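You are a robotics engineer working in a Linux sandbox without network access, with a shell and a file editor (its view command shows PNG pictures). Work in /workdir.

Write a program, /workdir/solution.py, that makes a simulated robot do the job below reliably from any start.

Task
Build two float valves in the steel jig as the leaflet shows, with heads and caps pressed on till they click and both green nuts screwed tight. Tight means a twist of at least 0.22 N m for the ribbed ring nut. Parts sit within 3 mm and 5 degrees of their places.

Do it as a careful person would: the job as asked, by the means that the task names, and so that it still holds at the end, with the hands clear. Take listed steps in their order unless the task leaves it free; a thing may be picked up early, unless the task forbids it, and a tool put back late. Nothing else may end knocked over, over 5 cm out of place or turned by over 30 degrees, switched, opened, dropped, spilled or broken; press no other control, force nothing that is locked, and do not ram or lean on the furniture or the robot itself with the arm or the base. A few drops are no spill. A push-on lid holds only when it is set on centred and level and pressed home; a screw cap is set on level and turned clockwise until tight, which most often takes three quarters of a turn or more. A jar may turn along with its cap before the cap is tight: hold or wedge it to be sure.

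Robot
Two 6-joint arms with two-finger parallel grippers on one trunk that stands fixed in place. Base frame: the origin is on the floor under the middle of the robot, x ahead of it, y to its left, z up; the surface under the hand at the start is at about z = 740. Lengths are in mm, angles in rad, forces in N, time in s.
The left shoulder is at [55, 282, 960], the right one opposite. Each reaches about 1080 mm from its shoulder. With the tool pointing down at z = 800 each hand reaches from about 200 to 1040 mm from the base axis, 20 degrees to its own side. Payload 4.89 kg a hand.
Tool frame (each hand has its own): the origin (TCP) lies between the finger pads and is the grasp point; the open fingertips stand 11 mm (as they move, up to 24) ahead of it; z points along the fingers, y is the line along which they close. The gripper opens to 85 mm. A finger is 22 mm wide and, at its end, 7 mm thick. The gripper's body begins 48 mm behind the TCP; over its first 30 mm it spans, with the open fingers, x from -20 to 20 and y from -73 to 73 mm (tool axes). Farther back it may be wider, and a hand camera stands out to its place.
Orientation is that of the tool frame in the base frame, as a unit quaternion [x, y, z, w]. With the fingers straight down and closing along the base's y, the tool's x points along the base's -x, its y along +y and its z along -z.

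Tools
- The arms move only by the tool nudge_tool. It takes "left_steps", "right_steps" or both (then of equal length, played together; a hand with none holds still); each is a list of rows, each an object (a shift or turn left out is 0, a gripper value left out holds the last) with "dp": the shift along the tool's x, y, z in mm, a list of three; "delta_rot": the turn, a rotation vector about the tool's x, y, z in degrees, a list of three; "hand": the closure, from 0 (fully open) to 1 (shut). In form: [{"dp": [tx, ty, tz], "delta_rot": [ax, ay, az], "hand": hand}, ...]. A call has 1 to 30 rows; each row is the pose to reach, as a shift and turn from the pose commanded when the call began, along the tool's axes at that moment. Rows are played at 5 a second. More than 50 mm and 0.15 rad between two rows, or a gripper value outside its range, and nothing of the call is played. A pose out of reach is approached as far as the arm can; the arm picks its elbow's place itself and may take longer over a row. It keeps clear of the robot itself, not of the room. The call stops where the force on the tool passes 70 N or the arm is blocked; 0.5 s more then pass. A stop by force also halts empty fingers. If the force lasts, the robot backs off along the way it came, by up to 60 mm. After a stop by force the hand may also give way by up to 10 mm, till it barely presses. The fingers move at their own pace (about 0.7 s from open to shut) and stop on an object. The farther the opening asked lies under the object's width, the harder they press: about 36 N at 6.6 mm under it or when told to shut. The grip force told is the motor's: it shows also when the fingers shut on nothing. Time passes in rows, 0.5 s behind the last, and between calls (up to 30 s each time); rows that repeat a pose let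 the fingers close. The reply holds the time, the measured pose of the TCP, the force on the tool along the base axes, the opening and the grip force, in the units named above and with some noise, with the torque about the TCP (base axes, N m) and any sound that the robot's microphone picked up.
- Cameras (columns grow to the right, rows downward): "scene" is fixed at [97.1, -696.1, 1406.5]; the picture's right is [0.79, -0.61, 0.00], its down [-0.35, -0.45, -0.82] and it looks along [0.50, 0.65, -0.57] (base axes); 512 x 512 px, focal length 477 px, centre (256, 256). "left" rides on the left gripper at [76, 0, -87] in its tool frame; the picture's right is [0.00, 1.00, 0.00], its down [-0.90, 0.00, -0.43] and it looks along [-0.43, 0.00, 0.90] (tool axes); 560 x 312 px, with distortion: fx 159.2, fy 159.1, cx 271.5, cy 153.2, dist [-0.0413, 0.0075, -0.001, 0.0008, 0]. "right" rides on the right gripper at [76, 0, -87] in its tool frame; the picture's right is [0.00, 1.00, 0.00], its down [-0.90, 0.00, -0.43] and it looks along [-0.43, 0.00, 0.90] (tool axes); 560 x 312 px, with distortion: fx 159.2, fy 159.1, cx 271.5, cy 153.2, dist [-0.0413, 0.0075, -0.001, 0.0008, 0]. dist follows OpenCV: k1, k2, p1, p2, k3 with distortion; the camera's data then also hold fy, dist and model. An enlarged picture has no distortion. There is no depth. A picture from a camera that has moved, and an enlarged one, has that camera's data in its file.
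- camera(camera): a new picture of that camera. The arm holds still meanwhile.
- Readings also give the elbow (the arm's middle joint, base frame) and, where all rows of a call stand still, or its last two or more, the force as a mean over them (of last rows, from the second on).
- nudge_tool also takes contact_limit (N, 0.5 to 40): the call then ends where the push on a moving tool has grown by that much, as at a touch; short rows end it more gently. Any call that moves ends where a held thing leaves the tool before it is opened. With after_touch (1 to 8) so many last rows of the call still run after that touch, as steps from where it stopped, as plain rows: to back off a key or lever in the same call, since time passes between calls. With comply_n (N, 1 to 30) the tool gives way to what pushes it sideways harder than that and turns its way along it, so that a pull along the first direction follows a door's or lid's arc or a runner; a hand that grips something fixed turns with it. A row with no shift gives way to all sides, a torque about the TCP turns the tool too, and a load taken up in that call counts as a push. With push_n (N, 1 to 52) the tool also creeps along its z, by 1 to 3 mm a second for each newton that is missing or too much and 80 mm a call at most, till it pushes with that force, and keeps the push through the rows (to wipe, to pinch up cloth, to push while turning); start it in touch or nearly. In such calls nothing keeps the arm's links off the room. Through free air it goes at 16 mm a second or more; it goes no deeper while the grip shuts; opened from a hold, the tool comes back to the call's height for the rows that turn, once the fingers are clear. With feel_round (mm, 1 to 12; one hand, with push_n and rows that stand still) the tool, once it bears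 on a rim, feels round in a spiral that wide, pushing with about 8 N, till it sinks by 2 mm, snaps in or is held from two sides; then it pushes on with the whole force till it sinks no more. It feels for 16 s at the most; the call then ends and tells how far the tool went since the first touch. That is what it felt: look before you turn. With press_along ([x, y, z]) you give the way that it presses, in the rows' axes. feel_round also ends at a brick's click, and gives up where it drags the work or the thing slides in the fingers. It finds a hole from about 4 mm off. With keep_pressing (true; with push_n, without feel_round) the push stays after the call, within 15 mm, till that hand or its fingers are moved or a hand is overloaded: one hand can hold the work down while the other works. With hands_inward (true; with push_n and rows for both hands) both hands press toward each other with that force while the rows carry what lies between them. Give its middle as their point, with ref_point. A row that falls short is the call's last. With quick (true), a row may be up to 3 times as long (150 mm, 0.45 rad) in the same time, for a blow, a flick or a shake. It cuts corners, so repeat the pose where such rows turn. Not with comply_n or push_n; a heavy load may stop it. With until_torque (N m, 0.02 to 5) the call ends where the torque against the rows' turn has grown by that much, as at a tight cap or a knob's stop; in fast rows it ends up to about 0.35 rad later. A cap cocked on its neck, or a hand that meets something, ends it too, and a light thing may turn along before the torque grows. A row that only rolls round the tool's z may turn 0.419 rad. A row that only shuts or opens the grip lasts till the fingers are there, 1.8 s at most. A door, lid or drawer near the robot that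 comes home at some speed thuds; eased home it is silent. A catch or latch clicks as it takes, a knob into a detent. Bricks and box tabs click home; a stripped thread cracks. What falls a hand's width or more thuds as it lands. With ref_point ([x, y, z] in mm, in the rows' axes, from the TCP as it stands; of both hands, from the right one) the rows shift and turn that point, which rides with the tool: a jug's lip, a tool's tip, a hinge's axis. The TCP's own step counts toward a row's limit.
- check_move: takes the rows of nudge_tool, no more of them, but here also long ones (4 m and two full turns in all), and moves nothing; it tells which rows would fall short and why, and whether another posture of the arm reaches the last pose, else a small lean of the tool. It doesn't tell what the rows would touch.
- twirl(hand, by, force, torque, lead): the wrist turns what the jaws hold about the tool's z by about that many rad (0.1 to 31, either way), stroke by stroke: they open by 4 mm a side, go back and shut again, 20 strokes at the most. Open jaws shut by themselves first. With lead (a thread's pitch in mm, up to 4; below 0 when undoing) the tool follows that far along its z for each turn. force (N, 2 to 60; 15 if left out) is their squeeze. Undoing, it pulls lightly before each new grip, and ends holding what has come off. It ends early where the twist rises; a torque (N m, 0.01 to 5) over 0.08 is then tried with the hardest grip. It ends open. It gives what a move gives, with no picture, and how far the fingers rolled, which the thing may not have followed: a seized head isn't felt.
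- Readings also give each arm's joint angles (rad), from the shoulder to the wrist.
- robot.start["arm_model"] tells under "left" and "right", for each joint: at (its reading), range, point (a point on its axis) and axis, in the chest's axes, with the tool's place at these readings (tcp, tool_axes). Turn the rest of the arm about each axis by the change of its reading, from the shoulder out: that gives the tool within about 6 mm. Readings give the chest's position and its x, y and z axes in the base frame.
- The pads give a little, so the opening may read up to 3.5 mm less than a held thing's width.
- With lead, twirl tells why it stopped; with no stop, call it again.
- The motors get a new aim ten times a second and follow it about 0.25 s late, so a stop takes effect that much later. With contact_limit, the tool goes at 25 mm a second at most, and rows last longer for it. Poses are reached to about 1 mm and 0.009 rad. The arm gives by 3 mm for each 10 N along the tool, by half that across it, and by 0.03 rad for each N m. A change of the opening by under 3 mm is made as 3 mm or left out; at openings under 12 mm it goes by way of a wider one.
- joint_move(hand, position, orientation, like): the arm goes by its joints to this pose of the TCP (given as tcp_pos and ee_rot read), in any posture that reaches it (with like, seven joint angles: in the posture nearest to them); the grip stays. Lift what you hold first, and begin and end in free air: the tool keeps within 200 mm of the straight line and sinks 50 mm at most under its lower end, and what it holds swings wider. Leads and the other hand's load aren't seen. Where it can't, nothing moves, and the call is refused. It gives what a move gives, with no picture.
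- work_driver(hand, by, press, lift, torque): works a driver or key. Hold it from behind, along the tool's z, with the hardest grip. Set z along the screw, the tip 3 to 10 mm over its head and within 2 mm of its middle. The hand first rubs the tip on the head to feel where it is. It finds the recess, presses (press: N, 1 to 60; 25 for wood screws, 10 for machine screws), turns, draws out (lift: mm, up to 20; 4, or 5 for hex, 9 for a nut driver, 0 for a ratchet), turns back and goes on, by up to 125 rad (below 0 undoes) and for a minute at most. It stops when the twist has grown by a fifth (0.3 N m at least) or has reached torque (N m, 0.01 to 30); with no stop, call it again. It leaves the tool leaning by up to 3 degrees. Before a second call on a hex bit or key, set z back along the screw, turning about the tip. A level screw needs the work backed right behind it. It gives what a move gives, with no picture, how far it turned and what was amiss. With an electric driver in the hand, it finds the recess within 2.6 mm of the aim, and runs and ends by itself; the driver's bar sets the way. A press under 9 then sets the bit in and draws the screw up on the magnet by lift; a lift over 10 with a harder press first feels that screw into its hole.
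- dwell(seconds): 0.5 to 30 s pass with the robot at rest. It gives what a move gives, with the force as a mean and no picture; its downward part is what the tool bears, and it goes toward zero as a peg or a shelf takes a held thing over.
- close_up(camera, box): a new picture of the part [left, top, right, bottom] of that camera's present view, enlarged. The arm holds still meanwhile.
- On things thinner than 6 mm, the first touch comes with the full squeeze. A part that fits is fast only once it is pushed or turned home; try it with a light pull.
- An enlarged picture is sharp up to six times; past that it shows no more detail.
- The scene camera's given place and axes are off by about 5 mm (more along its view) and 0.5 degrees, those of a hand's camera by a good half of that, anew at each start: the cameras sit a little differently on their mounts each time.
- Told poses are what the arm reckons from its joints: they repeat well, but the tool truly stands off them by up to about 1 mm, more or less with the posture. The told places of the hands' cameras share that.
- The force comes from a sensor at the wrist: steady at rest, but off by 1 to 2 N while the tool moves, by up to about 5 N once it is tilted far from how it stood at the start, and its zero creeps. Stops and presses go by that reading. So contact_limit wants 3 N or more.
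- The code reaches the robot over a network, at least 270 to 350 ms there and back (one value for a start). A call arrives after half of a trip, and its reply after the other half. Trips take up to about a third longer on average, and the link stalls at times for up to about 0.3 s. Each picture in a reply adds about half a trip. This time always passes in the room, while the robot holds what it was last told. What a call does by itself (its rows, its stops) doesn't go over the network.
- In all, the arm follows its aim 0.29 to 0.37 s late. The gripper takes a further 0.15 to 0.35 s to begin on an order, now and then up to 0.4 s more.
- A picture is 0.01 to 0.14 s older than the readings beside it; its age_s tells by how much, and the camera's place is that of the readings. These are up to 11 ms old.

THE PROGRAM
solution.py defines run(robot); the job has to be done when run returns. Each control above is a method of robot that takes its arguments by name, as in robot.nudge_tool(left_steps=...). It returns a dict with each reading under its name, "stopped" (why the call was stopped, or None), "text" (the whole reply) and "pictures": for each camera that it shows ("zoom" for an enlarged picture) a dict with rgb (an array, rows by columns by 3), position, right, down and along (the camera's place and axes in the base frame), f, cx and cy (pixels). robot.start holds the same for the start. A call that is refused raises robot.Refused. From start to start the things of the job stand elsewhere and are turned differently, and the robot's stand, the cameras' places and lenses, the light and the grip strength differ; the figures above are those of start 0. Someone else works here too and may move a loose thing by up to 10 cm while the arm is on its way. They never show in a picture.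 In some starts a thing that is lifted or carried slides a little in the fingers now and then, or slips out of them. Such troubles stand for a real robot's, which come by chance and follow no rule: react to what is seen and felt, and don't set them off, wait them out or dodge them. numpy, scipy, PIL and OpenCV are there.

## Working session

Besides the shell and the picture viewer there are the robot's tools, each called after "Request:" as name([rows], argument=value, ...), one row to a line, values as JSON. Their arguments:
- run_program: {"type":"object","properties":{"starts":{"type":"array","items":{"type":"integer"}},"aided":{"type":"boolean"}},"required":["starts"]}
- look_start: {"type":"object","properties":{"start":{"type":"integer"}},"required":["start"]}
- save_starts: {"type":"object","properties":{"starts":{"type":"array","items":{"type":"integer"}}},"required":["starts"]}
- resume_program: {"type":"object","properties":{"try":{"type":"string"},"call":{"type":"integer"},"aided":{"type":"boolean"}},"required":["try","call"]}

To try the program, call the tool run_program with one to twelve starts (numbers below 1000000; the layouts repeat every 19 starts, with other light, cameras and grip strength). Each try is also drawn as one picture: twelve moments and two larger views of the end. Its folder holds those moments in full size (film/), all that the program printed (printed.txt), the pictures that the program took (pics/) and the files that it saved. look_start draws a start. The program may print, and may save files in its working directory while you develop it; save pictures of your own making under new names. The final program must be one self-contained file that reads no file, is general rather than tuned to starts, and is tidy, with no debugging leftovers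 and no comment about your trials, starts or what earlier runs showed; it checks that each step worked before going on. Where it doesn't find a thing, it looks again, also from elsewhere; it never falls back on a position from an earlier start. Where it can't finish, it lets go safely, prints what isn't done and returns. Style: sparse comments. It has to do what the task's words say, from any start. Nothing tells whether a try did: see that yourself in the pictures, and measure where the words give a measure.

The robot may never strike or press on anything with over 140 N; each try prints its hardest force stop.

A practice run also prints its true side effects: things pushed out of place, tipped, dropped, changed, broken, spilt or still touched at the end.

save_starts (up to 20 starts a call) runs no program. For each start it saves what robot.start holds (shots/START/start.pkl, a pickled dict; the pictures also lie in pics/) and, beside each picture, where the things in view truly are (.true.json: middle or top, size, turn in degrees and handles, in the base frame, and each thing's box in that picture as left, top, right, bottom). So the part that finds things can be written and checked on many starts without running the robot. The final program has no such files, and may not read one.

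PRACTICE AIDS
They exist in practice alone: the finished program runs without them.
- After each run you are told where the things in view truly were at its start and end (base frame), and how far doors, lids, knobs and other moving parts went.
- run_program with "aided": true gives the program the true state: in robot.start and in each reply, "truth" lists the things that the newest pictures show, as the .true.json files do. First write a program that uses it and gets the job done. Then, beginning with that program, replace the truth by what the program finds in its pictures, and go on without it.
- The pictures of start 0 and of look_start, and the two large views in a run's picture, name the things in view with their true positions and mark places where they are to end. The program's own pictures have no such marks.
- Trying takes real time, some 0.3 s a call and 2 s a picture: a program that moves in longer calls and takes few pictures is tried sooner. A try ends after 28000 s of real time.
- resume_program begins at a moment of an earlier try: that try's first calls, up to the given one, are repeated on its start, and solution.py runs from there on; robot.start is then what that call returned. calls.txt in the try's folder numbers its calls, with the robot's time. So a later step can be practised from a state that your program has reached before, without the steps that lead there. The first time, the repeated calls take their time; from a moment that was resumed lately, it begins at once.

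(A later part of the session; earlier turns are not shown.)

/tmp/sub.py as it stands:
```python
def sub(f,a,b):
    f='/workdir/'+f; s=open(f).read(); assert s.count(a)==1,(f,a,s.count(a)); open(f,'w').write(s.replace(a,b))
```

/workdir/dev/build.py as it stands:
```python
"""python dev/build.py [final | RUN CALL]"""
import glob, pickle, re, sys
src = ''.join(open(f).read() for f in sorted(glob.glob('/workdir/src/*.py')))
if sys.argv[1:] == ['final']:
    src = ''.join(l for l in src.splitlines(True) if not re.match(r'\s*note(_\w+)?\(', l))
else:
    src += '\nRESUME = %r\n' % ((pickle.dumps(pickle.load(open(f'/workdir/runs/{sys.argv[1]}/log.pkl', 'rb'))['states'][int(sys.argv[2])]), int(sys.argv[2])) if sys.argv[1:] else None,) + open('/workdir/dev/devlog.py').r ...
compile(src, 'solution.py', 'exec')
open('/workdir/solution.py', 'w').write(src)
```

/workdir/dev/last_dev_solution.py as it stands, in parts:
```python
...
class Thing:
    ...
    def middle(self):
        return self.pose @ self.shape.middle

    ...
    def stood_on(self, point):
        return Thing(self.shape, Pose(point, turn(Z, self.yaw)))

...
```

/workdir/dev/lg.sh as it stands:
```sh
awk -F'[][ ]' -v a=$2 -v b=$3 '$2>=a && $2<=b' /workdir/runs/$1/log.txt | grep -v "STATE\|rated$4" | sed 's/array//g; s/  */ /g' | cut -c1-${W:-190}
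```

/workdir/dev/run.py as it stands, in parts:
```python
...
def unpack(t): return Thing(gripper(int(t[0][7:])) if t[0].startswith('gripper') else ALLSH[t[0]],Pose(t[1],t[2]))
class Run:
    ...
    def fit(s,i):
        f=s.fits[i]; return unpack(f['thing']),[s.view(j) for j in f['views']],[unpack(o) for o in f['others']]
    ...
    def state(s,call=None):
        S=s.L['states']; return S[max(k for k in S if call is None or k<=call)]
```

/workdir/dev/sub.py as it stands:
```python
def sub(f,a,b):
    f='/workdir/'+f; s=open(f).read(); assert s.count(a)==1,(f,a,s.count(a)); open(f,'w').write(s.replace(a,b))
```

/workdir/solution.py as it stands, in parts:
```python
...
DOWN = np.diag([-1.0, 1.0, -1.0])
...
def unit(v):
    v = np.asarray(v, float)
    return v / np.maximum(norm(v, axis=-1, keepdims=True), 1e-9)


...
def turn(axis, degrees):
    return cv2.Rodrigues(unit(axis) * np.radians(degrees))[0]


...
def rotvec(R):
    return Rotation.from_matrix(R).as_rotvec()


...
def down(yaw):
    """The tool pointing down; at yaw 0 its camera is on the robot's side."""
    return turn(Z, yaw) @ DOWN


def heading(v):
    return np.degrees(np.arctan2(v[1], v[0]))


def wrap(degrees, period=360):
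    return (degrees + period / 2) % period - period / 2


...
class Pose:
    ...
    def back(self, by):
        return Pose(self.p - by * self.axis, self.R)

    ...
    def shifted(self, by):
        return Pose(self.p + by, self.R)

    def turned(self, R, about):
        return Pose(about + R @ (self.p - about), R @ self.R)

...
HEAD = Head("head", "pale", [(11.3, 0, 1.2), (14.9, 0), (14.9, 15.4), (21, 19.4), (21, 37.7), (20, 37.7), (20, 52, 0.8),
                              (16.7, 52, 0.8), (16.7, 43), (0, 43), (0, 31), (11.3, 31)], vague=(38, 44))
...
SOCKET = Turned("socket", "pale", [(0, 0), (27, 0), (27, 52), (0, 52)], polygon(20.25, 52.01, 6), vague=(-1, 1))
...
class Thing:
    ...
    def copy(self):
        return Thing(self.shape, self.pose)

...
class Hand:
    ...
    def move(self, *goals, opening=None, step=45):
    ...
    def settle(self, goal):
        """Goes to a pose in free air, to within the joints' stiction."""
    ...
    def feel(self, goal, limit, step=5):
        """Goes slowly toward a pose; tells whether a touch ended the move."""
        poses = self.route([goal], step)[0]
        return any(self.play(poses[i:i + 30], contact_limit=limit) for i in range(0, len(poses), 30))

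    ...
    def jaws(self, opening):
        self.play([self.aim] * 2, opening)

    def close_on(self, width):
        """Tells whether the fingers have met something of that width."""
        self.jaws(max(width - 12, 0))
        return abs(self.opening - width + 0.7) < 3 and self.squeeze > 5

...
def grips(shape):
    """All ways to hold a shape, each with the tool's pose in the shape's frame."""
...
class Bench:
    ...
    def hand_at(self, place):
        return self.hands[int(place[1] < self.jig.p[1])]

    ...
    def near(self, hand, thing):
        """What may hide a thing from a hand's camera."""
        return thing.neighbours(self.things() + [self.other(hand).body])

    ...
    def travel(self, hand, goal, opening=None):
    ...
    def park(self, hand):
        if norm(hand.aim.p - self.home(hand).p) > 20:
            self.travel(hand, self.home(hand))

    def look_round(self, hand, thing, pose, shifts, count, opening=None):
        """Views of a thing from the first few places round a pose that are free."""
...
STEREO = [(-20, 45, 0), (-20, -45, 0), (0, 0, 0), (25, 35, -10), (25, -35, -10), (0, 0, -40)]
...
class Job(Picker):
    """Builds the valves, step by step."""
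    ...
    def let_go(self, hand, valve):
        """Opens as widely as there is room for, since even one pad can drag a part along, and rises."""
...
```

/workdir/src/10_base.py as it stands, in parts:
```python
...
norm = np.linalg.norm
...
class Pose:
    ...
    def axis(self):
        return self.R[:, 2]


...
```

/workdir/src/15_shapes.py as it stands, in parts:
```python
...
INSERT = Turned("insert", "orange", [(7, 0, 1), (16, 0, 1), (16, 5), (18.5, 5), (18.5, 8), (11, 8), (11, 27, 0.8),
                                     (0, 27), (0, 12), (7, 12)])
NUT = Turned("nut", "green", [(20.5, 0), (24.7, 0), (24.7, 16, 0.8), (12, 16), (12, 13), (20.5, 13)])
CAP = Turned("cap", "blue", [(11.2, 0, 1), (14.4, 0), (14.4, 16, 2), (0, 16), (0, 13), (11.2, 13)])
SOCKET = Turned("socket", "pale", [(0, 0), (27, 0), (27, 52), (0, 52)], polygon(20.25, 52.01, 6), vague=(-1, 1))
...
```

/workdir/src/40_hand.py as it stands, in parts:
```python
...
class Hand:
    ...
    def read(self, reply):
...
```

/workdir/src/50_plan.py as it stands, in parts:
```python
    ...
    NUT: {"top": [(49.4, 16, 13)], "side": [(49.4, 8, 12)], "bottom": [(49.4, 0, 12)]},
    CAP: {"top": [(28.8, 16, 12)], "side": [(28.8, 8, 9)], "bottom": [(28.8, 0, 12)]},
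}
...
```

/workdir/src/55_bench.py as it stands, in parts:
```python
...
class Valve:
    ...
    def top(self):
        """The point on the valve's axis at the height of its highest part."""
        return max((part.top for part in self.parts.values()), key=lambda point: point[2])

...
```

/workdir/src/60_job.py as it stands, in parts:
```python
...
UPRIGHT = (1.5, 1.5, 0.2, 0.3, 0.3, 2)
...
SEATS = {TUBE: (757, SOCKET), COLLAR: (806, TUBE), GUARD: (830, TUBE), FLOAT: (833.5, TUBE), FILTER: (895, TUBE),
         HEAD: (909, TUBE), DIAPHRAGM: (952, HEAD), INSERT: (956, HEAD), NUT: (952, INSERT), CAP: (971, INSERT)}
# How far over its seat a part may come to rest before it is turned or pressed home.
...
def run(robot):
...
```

View /tmp/a.png

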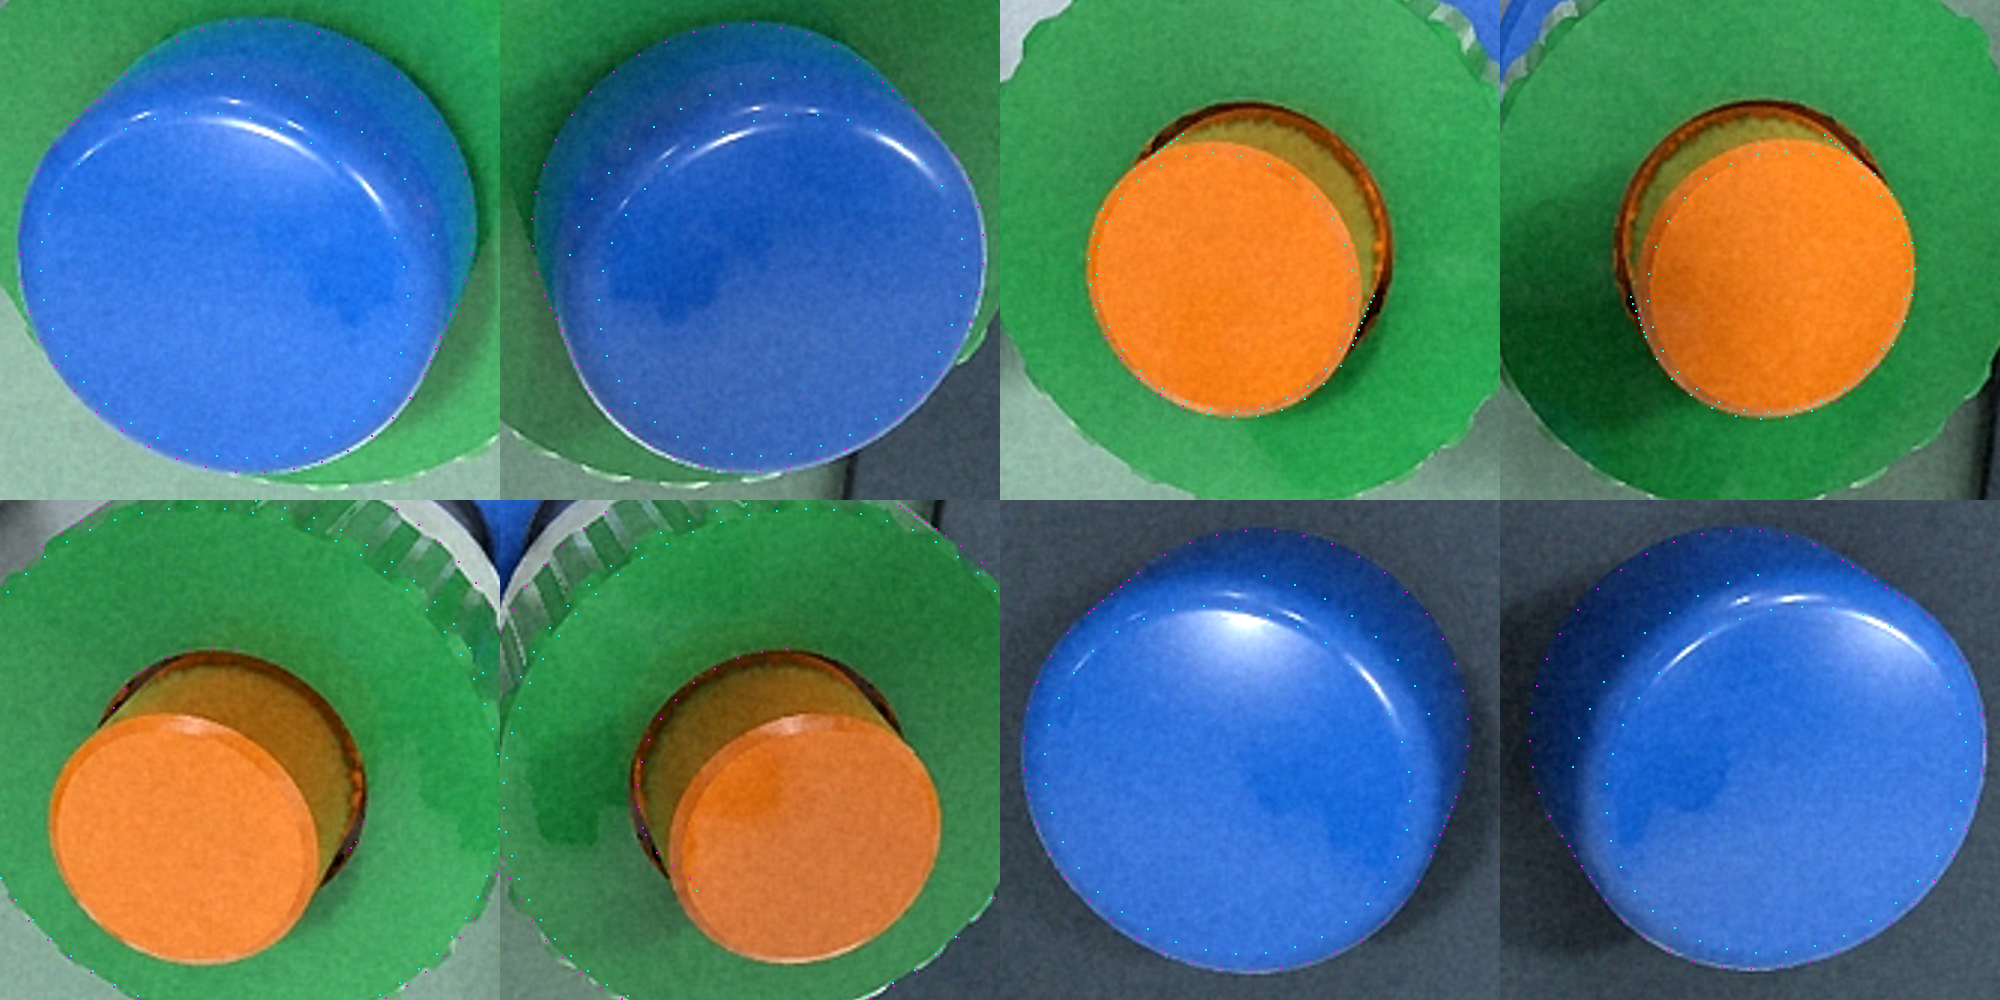

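```bash
cd /workdir && for d in runs/03[0-5]*; do echo "=== $d"; wc -l < $d/solution.py; if [ $(wc -l < $d/solution.py) -lt 200 ]; then sed -n '/^def run/,$p' $d/solution.py | cut -c1-160; cat $d/printed.txt | cut -c1-170 | head -50; fi; done 2>&1 | head -230
```

```text
=== runs/030_start5
26
def run(robot):
    S = {'r': robot.start}
    def say(tag, r):
        S['r'] = r
        print(tag, np.array(r['right_tcp_pos']), 'F', np.array(r['right_wrist_force']), 'open', r['right_opening'])
    def truth():
        T = robot.camera(camera='scene')['truth']
        T = T if isinstance(T, list) else [t for v in T.values() for t in v]
        print('   ', [(t['name'].split()[-1], round(t['centre'][0] - 660), round(t['centre'][1] + 50), t['tilt']) for t in T if abs(t['centre'][1] + 50) < 15 an
    A = {'p': np.array([661.2, -51.4, 991.1]), 'R': np.diag([-1., 1, -1])}
    def go(p, yaw, w):
        R = Ro.from_euler('z', yaw, degrees=True).as_matrix() @ np.diag([-1., 1, -1])
        dp, rv = A['R'].T @ (np.array(p) - A['p']), Ro.from_matrix(A['R'].T @ R).as_rotvec(degrees=True)
        n = int(max(np.linalg.norm(dp) / 12, np.linalg.norm(rv) / 8)) + 1
        rows = [{'dp': (dp * t).tolist(), 'delta_rot': (rv * t).tolist(), 'hand': 1 - w / 85} for t in list(np.arange(1, n + 1) / n) + [1]]
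        A.update(p=np.array(p), R=R)
        return robot.nudge_tool(right_steps=rows)
    c = [661.2, -50.9]
    go(A['p'], 0, 62); go([*c, 1030], 0, 62); truth()
    for yaw in (90, 0, 90):
        go([*c, 1030], yaw, 62); go([*c, 976], yaw, 62)
        say('shut %d' % yaw, go([*c, 976], yaw, 37)); truth()
        go([*c, 976], yaw, 62); go([*c, 1030], yaw, 62); truth()
    [('tube', 0, 0, 0), ('insert', 3, 0, 3), ('nut', 2, 0, 3), ('cap', 3, 0, 3)]
shut 90 [660.9 -50.9 975.7] F [ 1.2 -0.2  1. ] open 49.6
    [('tube', 0, 0, 0), ('insert', 1, 0, 2), ('nut', 1, 0, 2), ('cap', 2, 0, 2)]
    [('tube', 0, 0, 0), ('insert', 3, 0, 3), ('nut', 2, 0, 3), ('cap', 3, 0, 3)]
shut 0 [661.  -50.9 975.9] F [0.3 0.  0.9] open 49.6
    [('tube', 0, 0, 0), ('insert', 3, 0, 3), ('nut', 2, 0, 3), ('cap', 3, 0, 3)]
    [('tube', 0, 0, 0), ('insert', 3, 0, 3), ('nut', 2, 0, 3), ('cap', 3, 0, 3)]
shut 90 [661.  -50.8 975.9] F [ 0.6 -0.9  1.5] open 49.6
    [('tube', -1, 0, 0), ('insert', 1, 0, 2), ('nut', 1, 0, 2), ('cap', 2, 0, 2)]
    [('tube', 0, 0, 0), ('insert', 2, 0, 3), ('nut', 2, 0, 3), ('cap', 3, 0, 3)]
=== runs/031_start5
36
def run(robot):
    a = Raw(robot, 'right', (660, -50))
    a.p = np.array([661.2, -51.4, 991.1])
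    c = np.array([661.2, -50.9, 0]); Z = np.array([0, 0, 1.]); R = rot('z', 90) @ DOWN
    a.go(a.p, DOWN, 62).go(c + 1030 * Z).go(c + 1030 * Z, R); a.truth()
    for d, lean in ((-4, 0), (-6, -3), (-8, -5)):
        a.go(c + 976 * Z, R).go(a.p, R, 37)
        a.go(c + 976 * Z + [d, 0, 0], rot('y', lean) @ R, step=2).say((d, lean)); a.truth('held')
        a.go(c + 976 * Z, R, step=2).go(a.p, R, 62).go(c + 1030 * Z); a.truth('free')
     [('tube', 0, 0, 0), ('insert', 3, 0, 3), ('nut', 2, 0, 3), ('cap', 3, 0, 3)]
(-4, 0) [657.8 -50.7 976. ] lean [-0.1 -0.2] F [ 1.8 -0.5  1.1] T [  1. -18.   2.] open 49.6  
    held [('tube', -2, 0, 2), ('insert', -2, 0, 2), ('nut', -2, 0, 2), ('cap', -1, 0, 2)]
    free [('tube', 0, 0, 0), ('insert', 3, 0, 3), ('nut', 2, 0, 3), ('cap', 3, 0, 3)]
(-6, -3) [655.4 -51.  976.5] lean [ 2.2 -0.2] F [ 0.7 -0.5  0.8] T [ 8. 18.  3.] open 49.6  
    held [('tube', -2, 0, 2), ('insert', -4, 0, 0), ('nut', -4, 0, 0), ('cap', -4, 0, 0)]
    free [('tube', 0, 0, 0), ('insert', 2, 0, 2), ('nut', 2, 0, 2), ('cap', 3, 0, 2)]
(-8, -5) [652.6 -50.3 976. ] lean [ 4.3 -0.2] F [ 0.2 -0.6  0. ] T [10. 13.  3.] open 49.6  
    held [('tube', -2, 0, 2), ('insert', -6, 0, 3), ('nut', -6, 0, 3), ('cap', -7, 0, 3)]
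    free [('tube', 0, 0, 0), ('insert', 2, 0, 2), ('nut', 1, 0, 2), ('cap', 2, 0, 2)]
=== runs/032_start5
35
def run(robot):
    a = Raw(robot, 'right', (660, -50)); Z = np.array([0, 0, 1.])
    a.say('start'); a.truth()
    a.go(a.p - 17 * Z, step=4, contact_limit=5).say('touch'); a.truth()
    for k in range(9):
        a.go(a.p - 2 * Z, step=1).say(k); a.truth()
        if a.r.get('heard'): break
    a.go(a.p + 1.5 * Z, w=42); a.go(a.p + 40 * Z); a.truth('free')
start [ 660.5  -51.6 1015.2] lean [-0.8  0.2] F [ 0.7 -0.6  0.6] T [ 6. 10.  3.] open 28.7  
     [('tube', 0, 0, 0), ('insert', 1, 0, 1)]
touch [ 661.1  -51.2 1000.3] lean [-0.8  0.2] F [ 0.1 -0.4  1.2] T [5. 2. 3.] open 28.7 stopped in row 6 ( 
     [('tube', 0, 0, 0), ('insert', 1, 0, 1)]
0 [ 661.   -51.2 1000.2] lean [-0.7  0.3] F [ 0.4 -0.5  4.6] T [7. 8. 4.] open 28.7  
     [('tube', 0, 0, 0), ('insert', 1, 0, 1)]
1 [ 661.1  -51.  1000. ] lean [-0.7  0.3] F [ 0.2 -0.1  8.3] T [ 1. 10.  3.] open 28.7  
     [('tube', 0, 0, 0), ('insert', 1, 0, 1)]
2 [661.4 -51.1 999.9] lean [-0.6  0.5] F [-0.1 -0.2 12.9] T [ 7. 11.  2.] open 28.7  
     [('tube', 0, 0, 0), ('insert', 1, 0, 1)]
3 [661.  -50.9 998.9] lean [-0.6  0.5] F [ 0.  -0.2 14.5] T [ 8. 13.  2.] open 28.7  snap
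     [('tube', 0, 0, 0), ('insert', 1, 0, 1)]
    free [('tube', 0, 0, 0), ('insert', 1, 0, 1)]
=== runs/033_start8
2047
=== runs/034_start0
2052
=== runs/035_start0
2051
```

```bash
cd /workdir && cat > /tmp/e.py <<'EOF'
exec(open('/workdir/dev/sub.py').read())
sub('src/15_shapes.py', "[(11.2, 0, 1), (14.4, 0), (14.4, 16, 2), (0, 16), (0, 13), (11.2, 13)]", "[(11.2, 0, 1), (14.45, 0), (14.45, 17, 2.1), (0, 17), (0, 13), (11.2, 13)]")
sub('src/50_plan.py', '"top": [(28.8, 16, 12)], "side": [(28.8, 8, 9)]', '"top": [(28.8, 17, 13)], "side": [(28.8, 8, 9)]')
sub('src/60_job.py', "CAP: (971, INSERT)", "CAP: (970.5, INSERT)")
EOF
python /tmp/e.py; cat > dev/t_lean2.py <<'EOF'
exec(open('/workdir/dev/run.py').read())
np.set_printoptions(precision=1,suppress=True,linewidth=220,sign=' ')
for name in sys.argv[1:]:
    R=Run(name); S=R.state()
    for vn,parts in S['valves']:
        ax=unpack(parts[0]).top[:2]
        out=f"{name} {vn:5s}"
        ids=[i for i in R.ids('spout','head') if norm(unpack(R.fits[i]['thing']).top[:2]-ax)<10]
        for i in ids[:1]+ids[-1:]:
            t,V,O=R.fit(i)
            fit(t,V,O,1.5,(2,2,0.3,3,3,3))
            out+=f" | head tilt{np.degrees(t.pose.axis[:2])} neck{t.pose.p[:2]-ax} top{t.top[:2]-ax}"
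        for sh in (NUT,CAP):
            for o in O:
                if o.shape is sh and norm(o.top[:2]-ax)<10:
                    o=o.stood_on([*o.top[:2],SEATS[sh][0]]); fit(o,V,[p for p in O if p.shape is not sh]+[t],2.5,UPRIGHT); out+=f" {sh.name}{o.middle[:2]-ax}"
        out+=f" |{norm(o.middle[:2]-ax):.1f}|"
        print(out)
EOF
python dev/t_lean2.py 041_start54 036_start44 036_start47 036_start48 036_start49 036_start52
```

```text
041_start54 left  | head tilt[-0.5  0.4] neck[ 0.2  0. ] top[-0.2  0.4] | head tilt[ 1.9 -2.3] neck[ 0.1  0.4] top[ 1.9 -1.6] nut[ 1.8 -1. ] cap[ 2.2 -1.5] |2.7|
041_start54 right | head tilt[ 0.1  0.5] neck[-0.3 -0.3] top[-0.2  0.1] | head tilt[ 0.7 -1.1] neck[-0.5 -0.1] top[ 0.2 -1.1] nut[-0.  -0.8] cap[-0.1 -1.1] |1.1|
036_start44 left  | head tilt[-0.   0.4] neck[-0.3 -0.1] top[-0.4  0.2] | head tilt[ 1.1 -0.4] neck[-0.3 -0.3] top[ 0.7 -0.6] nut[ 0.5 -0.4] cap[ 0.7 -0.9] |1.2|
036_start44 right | head tilt[-0.3  0.4] neck[-0.2  0. ] top[-0.5  0.4] | head tilt[ 0.6  0.2] neck[-0.2 -0.1] top[ 0.3  0.1] nut[ 0.2  0.1] cap[ 0.8  0.1] |0.8|
036_start47 left  | head tilt[ 3.  0.] neck[-0.5 -0.2] top[ 2.2 -0.2] | head tilt[ 2.5 -0.3] neck[-0.3 -0. ] top[ 1.9 -0.3] nut[ 1.9 -0.1] cap[ 2.2 -0. ] |2.2|
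036_start47 right | head tilt[ 0.5  0.2] neck[-0.7 -0. ] top[-0.3  0.2] | head tilt[ 1.  -0.4] neck[-0.6 -0.5] top[ 0.3 -0.9] nut[ 0.2 -0.6] cap[ 0.4 -0. ] |0.4|
036_start48 left  | head tilt[-0.5  0.6] neck[-0.4 -0.3] top[-0.9  0.3] | head tilt[ 2.5 -1.1] neck[-0.4  0.1] top[ 1.8 -0.9] nut[ 1.6 -0.3] cap[ 2.4 -0.7] |2.6|
036_start48 right | head tilt[ 0.1  0.1] neck[-0.1  0.2] top[-0.1  0.4] | head tilt[ 0.6 -0.8] neck[-0.4  0.2] top[ 0.2 -0.5] nut[ 0.1 -0.4] cap[ 0.2 -0.6] |0.7|
036_start49 left  | head tilt[ 0.7  0.7] neck[-0.6 -0.6] top[-0.   0.1] | head tilt[ 1.6 -0.6] neck[-0.4 -0.2] top[ 1.1 -0.7] nut[ 0.8 -0.6] cap[ 1.3 -0.9] |1.6|
036_start49 right | head tilt[ 0.2 -0.3] neck[-0.3  0.1] top[-0.1 -0.2] | head tilt[ 0.8 -0.5] neck[-0.3 -0.1] top[ 0.4 -0.6] nut[ 0.3 -0.4] cap[ 0.5 -0.7] |0.9|
036_start52 left  | head tilt[ 0.  1.] neck[-0.8 -0.6] top[-0.7  0.3] | head tilt[ 0.7 -1.1] neck[-0.4 -0. ] top[ 0.2 -1. ] nut[-0.  -0.6] cap[ 0.  -1.7] |1.7|
036_start52 right | head tilt[ 0.1  0.6] neck[-0.3 -0. ] top[-0.2  0.5] | head tilt[ 1.5 -1. ] neck[-0.3  0.4] top[ 1.1 -0.5] nut[ 1.  -0.4] cap[ 1.2 -1. ] |1.6|
```

```bash
cd /workdir && grep -n STATE runs/041_start54/log.txt | tail -12; wc -l runs/041_start54/calls.txt; tail -2 runs/041_start54/calls.txt; bash dev/lg.sh 041_start54 855 1010 "XXX" | grep -v "fit \|press " | head -70
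```

```text
161:[622 976s] STATE
167:[630 990s] STATE
190:[674 1049s] STATE
213:[716 1103s] STATE
234:[756 1154s] STATE
256:[797 1206s] STATE
284:[855 1390s] STATE
312:[909 1562s] STATE
342:[960 1630s] STATE
378:[1017 1704s] STATE
390:[1040 1741s] STATE
403:[1065 1785s] STATE
1067 runs/041_start54/calls.txt
1066 1787.8 s check_move
1067 1791.6 s nudge_tool
[855 1390s] inspect nut right [ 0.8 -1.1 -0.1] 0.66 free [ 0. 0. -0.1] 1.21 0.68
[856 1390s] way right [([ 591., -421., 1050.])]
[858 1393s] way left [([642., 349., 834.]), ([642., 349., 813.])]
[861 1398s] way left [([732., 346., 813.])]
[864 1401s] way left [([686., 328., 818.])]
[866 1403s] grip left nut top 13 62.4 [685.8 314.8 769.1] 87.71 13.87
[867 1403s] way left [([686., 324., 808.])]
[873 1413s] way left [([686., 326., 843.]), ([ 706., -5., 1031.])]
[876 1418s] way left [([ 706., -55., 1031.])]
[878 1420s] mate [660.6 -30.5 983. ] [660.7 -30.6 983. ]
[879 1420s] in hand [ 0.4 -0. 23.3] [-0.2 -0. 23.8] 1.14
[880 1420s] way left [([ 661., -31., 1027.])]
[887 1434s] reply left [661.1 -30.8 981.6] F [-0.3 1.2 0.7] open 49.9 stopped in row 10 (left hand): the force on the tool changed by as much as was asked; the commanded pose now l 
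[887 1434s] set on nut left bottom [660.7 -30.8 957.7] seat 952 drop -2.0 [-0.3 1.2 0.7]
[888 1434s] way right [([583., -37., 940.])]
[896 1496s] twirl 12.01 False [661. -31.3 978.7] [-16. -6. 2.] 55.1
[897 1545s] reply left [661.2 -32.2 977.5] F [ 0.3 1.1 -0.1] open 73.7 the twist at the wrist rose to the torque asked for 
[897 1545s] twirl 6.93 True [661.2 -32.2 977.5] [-18. 5. 1.] 55.1
[900 1550s] way right [([ 591., -421., 1050.])]
[902 1555s] let go left [661.2 -32.2 977.5] 24.3 [0.1 1.1 0.1]
[904 1557s] way left [([ 681., 14., 1038.])]
[907 1559s] way left [([ 681., -76., 1038.])]
[909 1562s] inspect nut left [ 0.8 -0.9 -0.1] 0.64 free [ 0.3 -0.1 -0.6] 1.48 0.66
[910 1562s] way left [([ 591., 239., 1050.])]
[912 1566s] way right [([ 615., -352., 832.]), ([ 615., -352., 826.])]
[915 1570s] way right [([ 615., -442., 825.])]
[918 1572s] way right [([ 595., -397., 825.])]
[920 1575s] grip right cap top 12 41.8 [ 596.4 -396.9 774.2] -2.92 1.3
[921 1575s] way right [([ 597., -397., 815.])]
[931 1591s] way right [([ 597., -397., 983.]), ([ 705., -125., 1036.])]
[934 1596s] way right [([ 705., -175., 1036.])]
[936 1598s] mate [ 660.2 -150.5 982.8] [ 661. -151.7 983. ]
[937 1598s] in hand [-0.1 -0. 27.8] [ 0.4 -0.1 27.5] 0.9
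[938 1598s] way right [([ 662., -152., 1030.])]
[945 1612s] reply right [ 661.4 -151.5 1000.7] F [-0.4 0.7 2. ] open 28.7 stopped in row 5 (right hand): the force on the tool changed by as much as was asked; the commanded pose now l 
[945 1612s] set on cap right bottom [ 660.6 -151.4 973.3] seat 971 drop -2.0 [-0.4 0.7 2. ]
[951 1620s] reply right [ 661.6 -152.1 999.5] F [-0.6 1.3 16.9] open 28.7 snap
[953 1623s] let go right [ 661.2 -152.2 999.5] 13.2 [0. 0.2 0.1]
[955 1625s] way right [([ 681., -107., 1044.])]
[958 1627s] way right [([ 681., -197., 1044.])]
[960 1630s] inspect cap right [ 0.2 -0.4 0.1] 0.5 free [-0.1 0.1 0.5] 2.64 0.54
[961 1630s] way right [([ 591., -421., 1050.])]
[963 1634s] way left [([670., 201., 835.]), ([670., 201., 826.])]
[966 1637s] way left [([674., 111., 824.])]
[969 1640s] way left [([652., 155., 826.])]
[971 1642s] grip left cap top 12 41.8 [647.9 156.2 773.6] -2.1 0.0
[972 1642s] way left [([648., 156., 814.])]
[982 1658s] way left [([648., 156., 842.]), ([ 705., -6., 1035.])]
[985 1661s] way left [([ 705., -56., 1035.])]
[987 1664s] mate [660.7 -30.6 983. ] [662. -32.2 983.2]
[988 1664s] in hand [-0.2 -0. 26.4] [ 0.4 0.2 26.2] 0.93
[989 1664s] way left [([ 663., -32., 1029.])]
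[996 1677s] reply left [ 663.6 -32.8 1008.1] F [-0.5 1.8 1. ] open 28.7 stopped in row 5 (left hand): the force on the tool changed by as much as was asked; the commanded pose now li 
[996 1677s] set on cap left bottom [662.8 -32.6 981.9] seat 971 drop -2.0 [-0.5 1.8 1. ]
[1008 1693s] reply left [663.2 -33. 997.5] F [-0.8 2.2 14.7] open 28.7 snap
[1010 1696s] let go left [662.5 -32.5 997.3] 12.7 [-0.5 1.6 0.2]
```

```bash
cd /workdir && cat > dev/exp_base.py <<'EOF'

def measure(job, valve, tag, shape=INSERT):
    hand, axis = job.hand_at(valve.top), valve.parts[SOCKET].top[:2]
    mate = valve.parts[shape]
    views = job.look_round(hand, mate, Pose([*axis, 1045], DOWN), STEREO, 2, 60)
    seen = fit(mate.copy(), views, job.near(hand, mate), 2.5, UPRIGHT)
    mate.pose = seen.pose
    print('MEASURE', tag, seen.top[:2] - axis, round(seen.support, 2))
    return seen.top[:2] - axis
EOF
python dev/build.py 041_start54 855; cat dev/exp_base.py - >> solution.py <<'EOF'
def experiment(self):
    valve = self.valves[0]
    helper, head = self.hands[1], valve.parts[HEAD]
    self.park(helper)
    measure(self, valve, 'base')
    for dy, roll, pitch in ((0, 0, 0), (0, 0, 0), (1.5, 0, 0), (-1.5, 0, 0), (0, -3, 0), (0, 3, 0), (0, 0, 0), (3, -3, 0)):
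        hold = Pose([*head.top[:2], 926] - (7 - dy) * self.jig.R[:, 1], self.jig.R @ turn(Y, -80) @ DOWN).back(9.6)
        hold = hold.turned(turn(X, roll), np.r_[head.top[:2], 926])
        self.travel(helper, hold.back(70), 70)
        helper.settle(hold.back(70))
        helper.feel(hold, 8, 10)
        f0, t0 = helper.force, helper.torque
        helper.close_on(56)
        print('   held', (dy, roll), helper.pose.p - hold.p, np.degrees(rotvec(helper.pose.R @ hold.R.T)), helper.force - f0, (helper.torque - t0) * 100, helper.opening)
        measure(self, valve, '  gripped')
        helper.jaws(70)
        helper.move(hold.back(70), step=15)
        measure(self, valve, '  free')
Job.build = experiment
EOF
```

```text
(no output)
```

Request:
resume_program(try="041_start54", call=855)

```text
start 54: the program ran to its end; ended at 1623 s after 177 calls; force stops 0; side effects: none; picture: runs/042_start54/film.png
truly, at the start (base frame, mm): riser tube middle [803.0, 290.0, 831.0], turned 53.0 degrees; height collar middle [696.0, 160.0, 758.0], turned 90.0 degrees; float guard middle [723.0, 223.0, 764.0], turned 82.0 degrees; ring float middle [803.0, 88.0, 771.0], turned 2.0 degrees; inlet filter middle [594.0, 70.0, 768.0], turned 120.0 degrees; rubber diaphragm middle [509.0, 148.0, 747.0], turned 63.0 degrees; pilot insert middle [644.0, 213.0, 759.0], turned -102.0 degrees; riser tube middle [611.0, -477.0, 831.0], turned 131.0 degrees; height collar middle [680.0, -360.0, 758.0], turned -90.0 degrees; float guard middle [782.0, -350.0, 764.0], turned 32.0 degrees; ring float middle [796.0, -455.0, 771.0], turned 137.0 degrees; inlet filter middle [518.0, -308.0, 748.0], turned -112.0 degrees; rubber diaphragm middle [543.0, -462.0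, 751.0], turned -104.0 degrees; pilot insert middle [595.0, -334.0, 759.0], turned -90.0 degrees; spout head middle [665.0, 78.0, 763.0], turned 140.0 degrees; ribbed ring nut middle [685.0, 312.0, 754.0], turned 40.0 degrees
truly, at the end (base frame, mm): riser tube middle [660.0, -30.0, 842.0], turned 89.0 degrees; height collar middle [660.0, -29.0, 818.0], turned 80.0 degrees; float guard middle [660.0, -30.0, 848.0], turned 82.0 degrees; ring float middle [660.0, -30.0, 859.0], turned 2.0 degrees; inlet filter middle [660.0, -30.0, 917.0], turned 33.0 degrees; rubber diaphragm middle [660.0, -30.0, 959.0], turned 64.0 degrees; pilot insert middle [660.0, -30.0, 970.0], turned -101.0 degrees; riser tube middle [660.0, -150.0, 842.0], turned 149.0 degrees; height collar middle [660.0, -150.0, 818.0], turned -52.0 degrees; float guard middle [660.0, -149.0, 848.0], turned 46.0 degrees; ring float middle [659.0, -150.0, 859.0], turned 136.0 degrees; inlet filter middle [659.0, -150.0, 917.0], turned 110.0 degrees; rubber diaphragm middle [660.0, -150.0, 959.0], turned -102.0 degrees; pilot insert middle [660.0, -151.0, 970.0], turned -89.0 degrees; spout head middle [660.0, -37.0, 935.0], turned -90.0 degrees; ribbed ring nut middle [685.0, 312.0, 754.0], turned 40.0 degrees
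MEASURE base [-0.5 -0. ] 0.75
   held (0, 0) [-0.7  0.  -0.7] [-0.2  0.1  0.1] [-0.5 -0.1  0.4] [ 1. -2.  2.] 55.1
MEASURE   gripped [-0.1 -0.6] 0.73
MEASURE   free [-0.3 -0.1] 0.78
   held (0, 0) [-0.6  0.1  0.3] [-0.2  0.1  0.1] [-0.7  0.2  0.4] [-2.  0. -3.] 55.1
MEASURE   gripped [-0.3 -0.4] 0.81
MEASURE   free [-0.5 -0.2] 0.73
   held (1.5, 0) [ 0.  -0.1 -0.4] [0.6 0.1 0.1] [-0.3 -0.1  0.7] [2. 3. 2.] 55.7
MEASURE   gripped [-0.1  1.6] 0.69
MEASURE   free [-0.6  0.2] 0.75
   held (-1.5, 0) [ 0.2 -0.3 -0.4] [-0.  -0.2  0. ] [ 0.1 -0.1  0.9] [-1.  6.  2.] 54.8
MEASURE   gripped [ 0.2 -3.7] 0.71
MEASURE   free [-0.9 -1.4] 0.76
   held (0, -3) [-0.6  0.5 -0.4] [ 0.1  0.2 -0. ] [-0.3  0.1  0. ] [ 0. -5. -3.] 54.8
MEASURE   gripped [-0.6 -1.1] 0.71
MEASURE   free [-0.7 -1.2] 0.75
   held (0, 3) [ 0.  -0.1  0. ] [-0.2  0.1  0. ] [-0.2  0.   0.1] [-4. -3. -3.] 56.0
MEASURE   gripped [-0.4 -1.7] 0.76
MEASURE   free [-1.  -0.9] 0.78
   held (0, 0) [0.5 0.  0.3] [-0.2 -0.2 -0. ] [-0.2  0.   0.8] [-2.  3.  1.] 54.8
MEASURE   gripped [-0.2 -2.1] 0.76
MEASURE   free [-0.4 -1.9] 0.72
   held (3, -3) [0.1 0.3 0.1] [-0.1  0.1  0.3] [-0.5 -0.1  0.9] [ 1.  5. -2.] 54.8
MEASURE   gripped [ 0.3 -1.1] 0.31
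MEASURE   free [-0.5 -0.8] 0.77
The left valve isn't done: it lacks the nut; it lacks the cap.
The right valve isn't done: it lacks the cap.
```

```bash
cd /workdir && python dev/build.py 041_start54 1065; cat dev/exp_base.py - >> solution.py <<'EOF'
def experiment(self):
    valve = self.valves[0]
    hand, knob = self.hands[0], valve.parts[NUT]
    axis = valve.parts[SOCKET].top[:2]
    grip = hand.grip = grips(NUT)[0]
    self.park(self.hands[1])
    off = measure(self, valve, 'base', CAP)
    for swivel, push, lean in ((0, 0, 0), (15, 0, 0), (15, 0, 0), (0, 4, 2), (0, 4, 2), (15, 3, 1), (15, 3, 1)):
        way = unit([*off, 0])
        yaw = wrap(heading(way) - 90, 180)
        start = Pose([*axis, knob.pose.p[2] + grip.pose.p[2]], down(yaw))
        self.travel(hand, start.back(50), grip.opening)
        hand.settle(start.back(50))
        hand.feel(start, 8, 10)
        hand.close_on(grip.width)
        bent = start.shifted(-way * push).turned(turn(np.cross(way, Z), lean), start.p - way * push)
        hand.move(bent, step=2)
        print('   bent', (swivel, push, lean), hand.pose.p - start.p, hand.force, hand.torque * 100)
        if swivel:
            hand.move(*(bent @ Pose([0, 0, 0], turn(Z, a)) for a in (swivel, -swivel, 0)), step=2)
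        hand.move(start, step=2)
        self.let_go(hand, valve)
        off = measure(self, valve, '  free', CAP)
Job.build = experiment
EOF
```

```text
(no output)
```

Request:
resume_program(try="041_start54", call=1065)

```text
start 54: the program ran to its end; ended at 1988 s after 130 calls; force stops 0; side effects: none; picture: runs/043_start54/film.png
truly, at the start (base frame, mm): riser tube middle [803.0, 290.0, 831.0], turned 53.0 degrees; height collar middle [696.0, 160.0, 758.0], turned 90.0 degrees; float guard middle [723.0, 223.0, 764.0], turned 82.0 degrees; ring float middle [803.0, 88.0, 771.0], turned 2.0 degrees; inlet filter middle [594.0, 70.0, 768.0], turned 120.0 degrees; rubber diaphragm middle [509.0, 148.0, 747.0], turned 63.0 degrees; pilot insert middle [644.0, 213.0, 759.0], turned -102.0 degrees; riser tube middle [611.0, -477.0, 831.0], turned 131.0 degrees; height collar middle [680.0, -360.0, 758.0], turned -90.0 degrees; float guard middle [782.0, -350.0, 764.0], turned 32.0 degrees; ring float middle [796.0, -455.0, 771.0], turned 137.0 degrees; inlet filter middle [518.0, -308.0, 748.0], turned -112.0 degrees; rubber diaphragm middle [543.0, -462.0, 751.0], turned -104.0 degrees; pilot insert middle [595.0, -334.0, 759.0], turned -90.0 degrees; spout head middle [665.0, 78.0, 763.0], turned 140.0 degrees; ribbed ring nut middle [685.0, 312.0, 754.0], turned 40.0 degrees
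truly, at the end (base frame, mm): riser tube middle [660.0, -30.0, 842.0], turned 86.0 degrees; height collar middle [660.0, -29.0, 818.0], turned 78.0 degrees; float guard middle [660.0, -30.0, 848.0], turned 78.0 degrees; ring float middle [659.0, -30.0, 859.0], turned -2.0 degrees; pilot insert middle [661.0, -30.0, 969.0], turned -98.0 degrees; riser tube middle [660.0, -150.0, 842.0], turned 148.0 degrees; height collar middle [660.0, -150.0, 818.0], turned -53.0 degrees; float guard middle [660.0, -150.0, 848.0], turned 44.0 degrees; ring float middle [660.0, -151.0, 859.0], turned 135.0 degrees; pilot insert middle [660.0, -151.0, 969.0], turned -90.0 degrees; spout head middle [661.0, -37.0, 935.0], turned -87.0 degrees; ribbed ring nut middle [661.0, -30.0, 960.0], turned -54.0 degrees; dust cap middle [661.0, -30.0, 979.0], turned 44.0 degrees; spout head middle [660.0, -158.0, 935.0], turned -90.0 degrees; ribbed ring nut middle [660.0, -151.0, 960.0], turned 83.0 degrees; dust cap middle [660.0, -151.0, 979.0], turned -88.0 degrees
MEASURE base [ 2.  -1.5] 0.6
   bent (0, 0, 0) [-0.3 -0.1  0.9] [-0.9  1.2  1.7] [-18.  -5.   2.]
MEASURE   free [ 1.6 -1.5] 0.59
   bent (15, 0, 0) [-0.7 -0.1  0.6] [-0.2  1.3  0.9] [-24.  -7.   1.]
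MEASURE   free [ 1.8 -1.8] 0.6
   bent (15, 0, 0) [ 0.1 -0.1  0.7] [-0.3  1.   1. ] [-21.  -7.   2.]
MEASURE   free [ 0.9 -1.6] 0.62
   bent (0, 4, 2) [-2.7  3.   0.9] [-0.7  0.9  1. ] [-14.  -5.   4.]
MEASURE   free [ 0.9 -1.5] 0.59
   bent (0, 4, 2) [-2.4  3.2  0.9] [-0.1  1.3  2.6] [-12.  -7.   3.]
MEASURE   free [ 0.9 -1. ] 0.61
   bent (15, 3, 1) [-2.3  1.4  0.2] [-0.3  0.5  0.6] [-15.  -8.   1.]
MEASURE   free [ 1.  -1.1] 0.53
   bent (15, 3, 1) [-1.9  1.4  0.5] [-0.3  1.4  0.5] [-14. -14.   4.]
MEASURE   free [ 0.9 -0.5] 0.58
The left valve has all its parts.
The right valve has all its parts.
```

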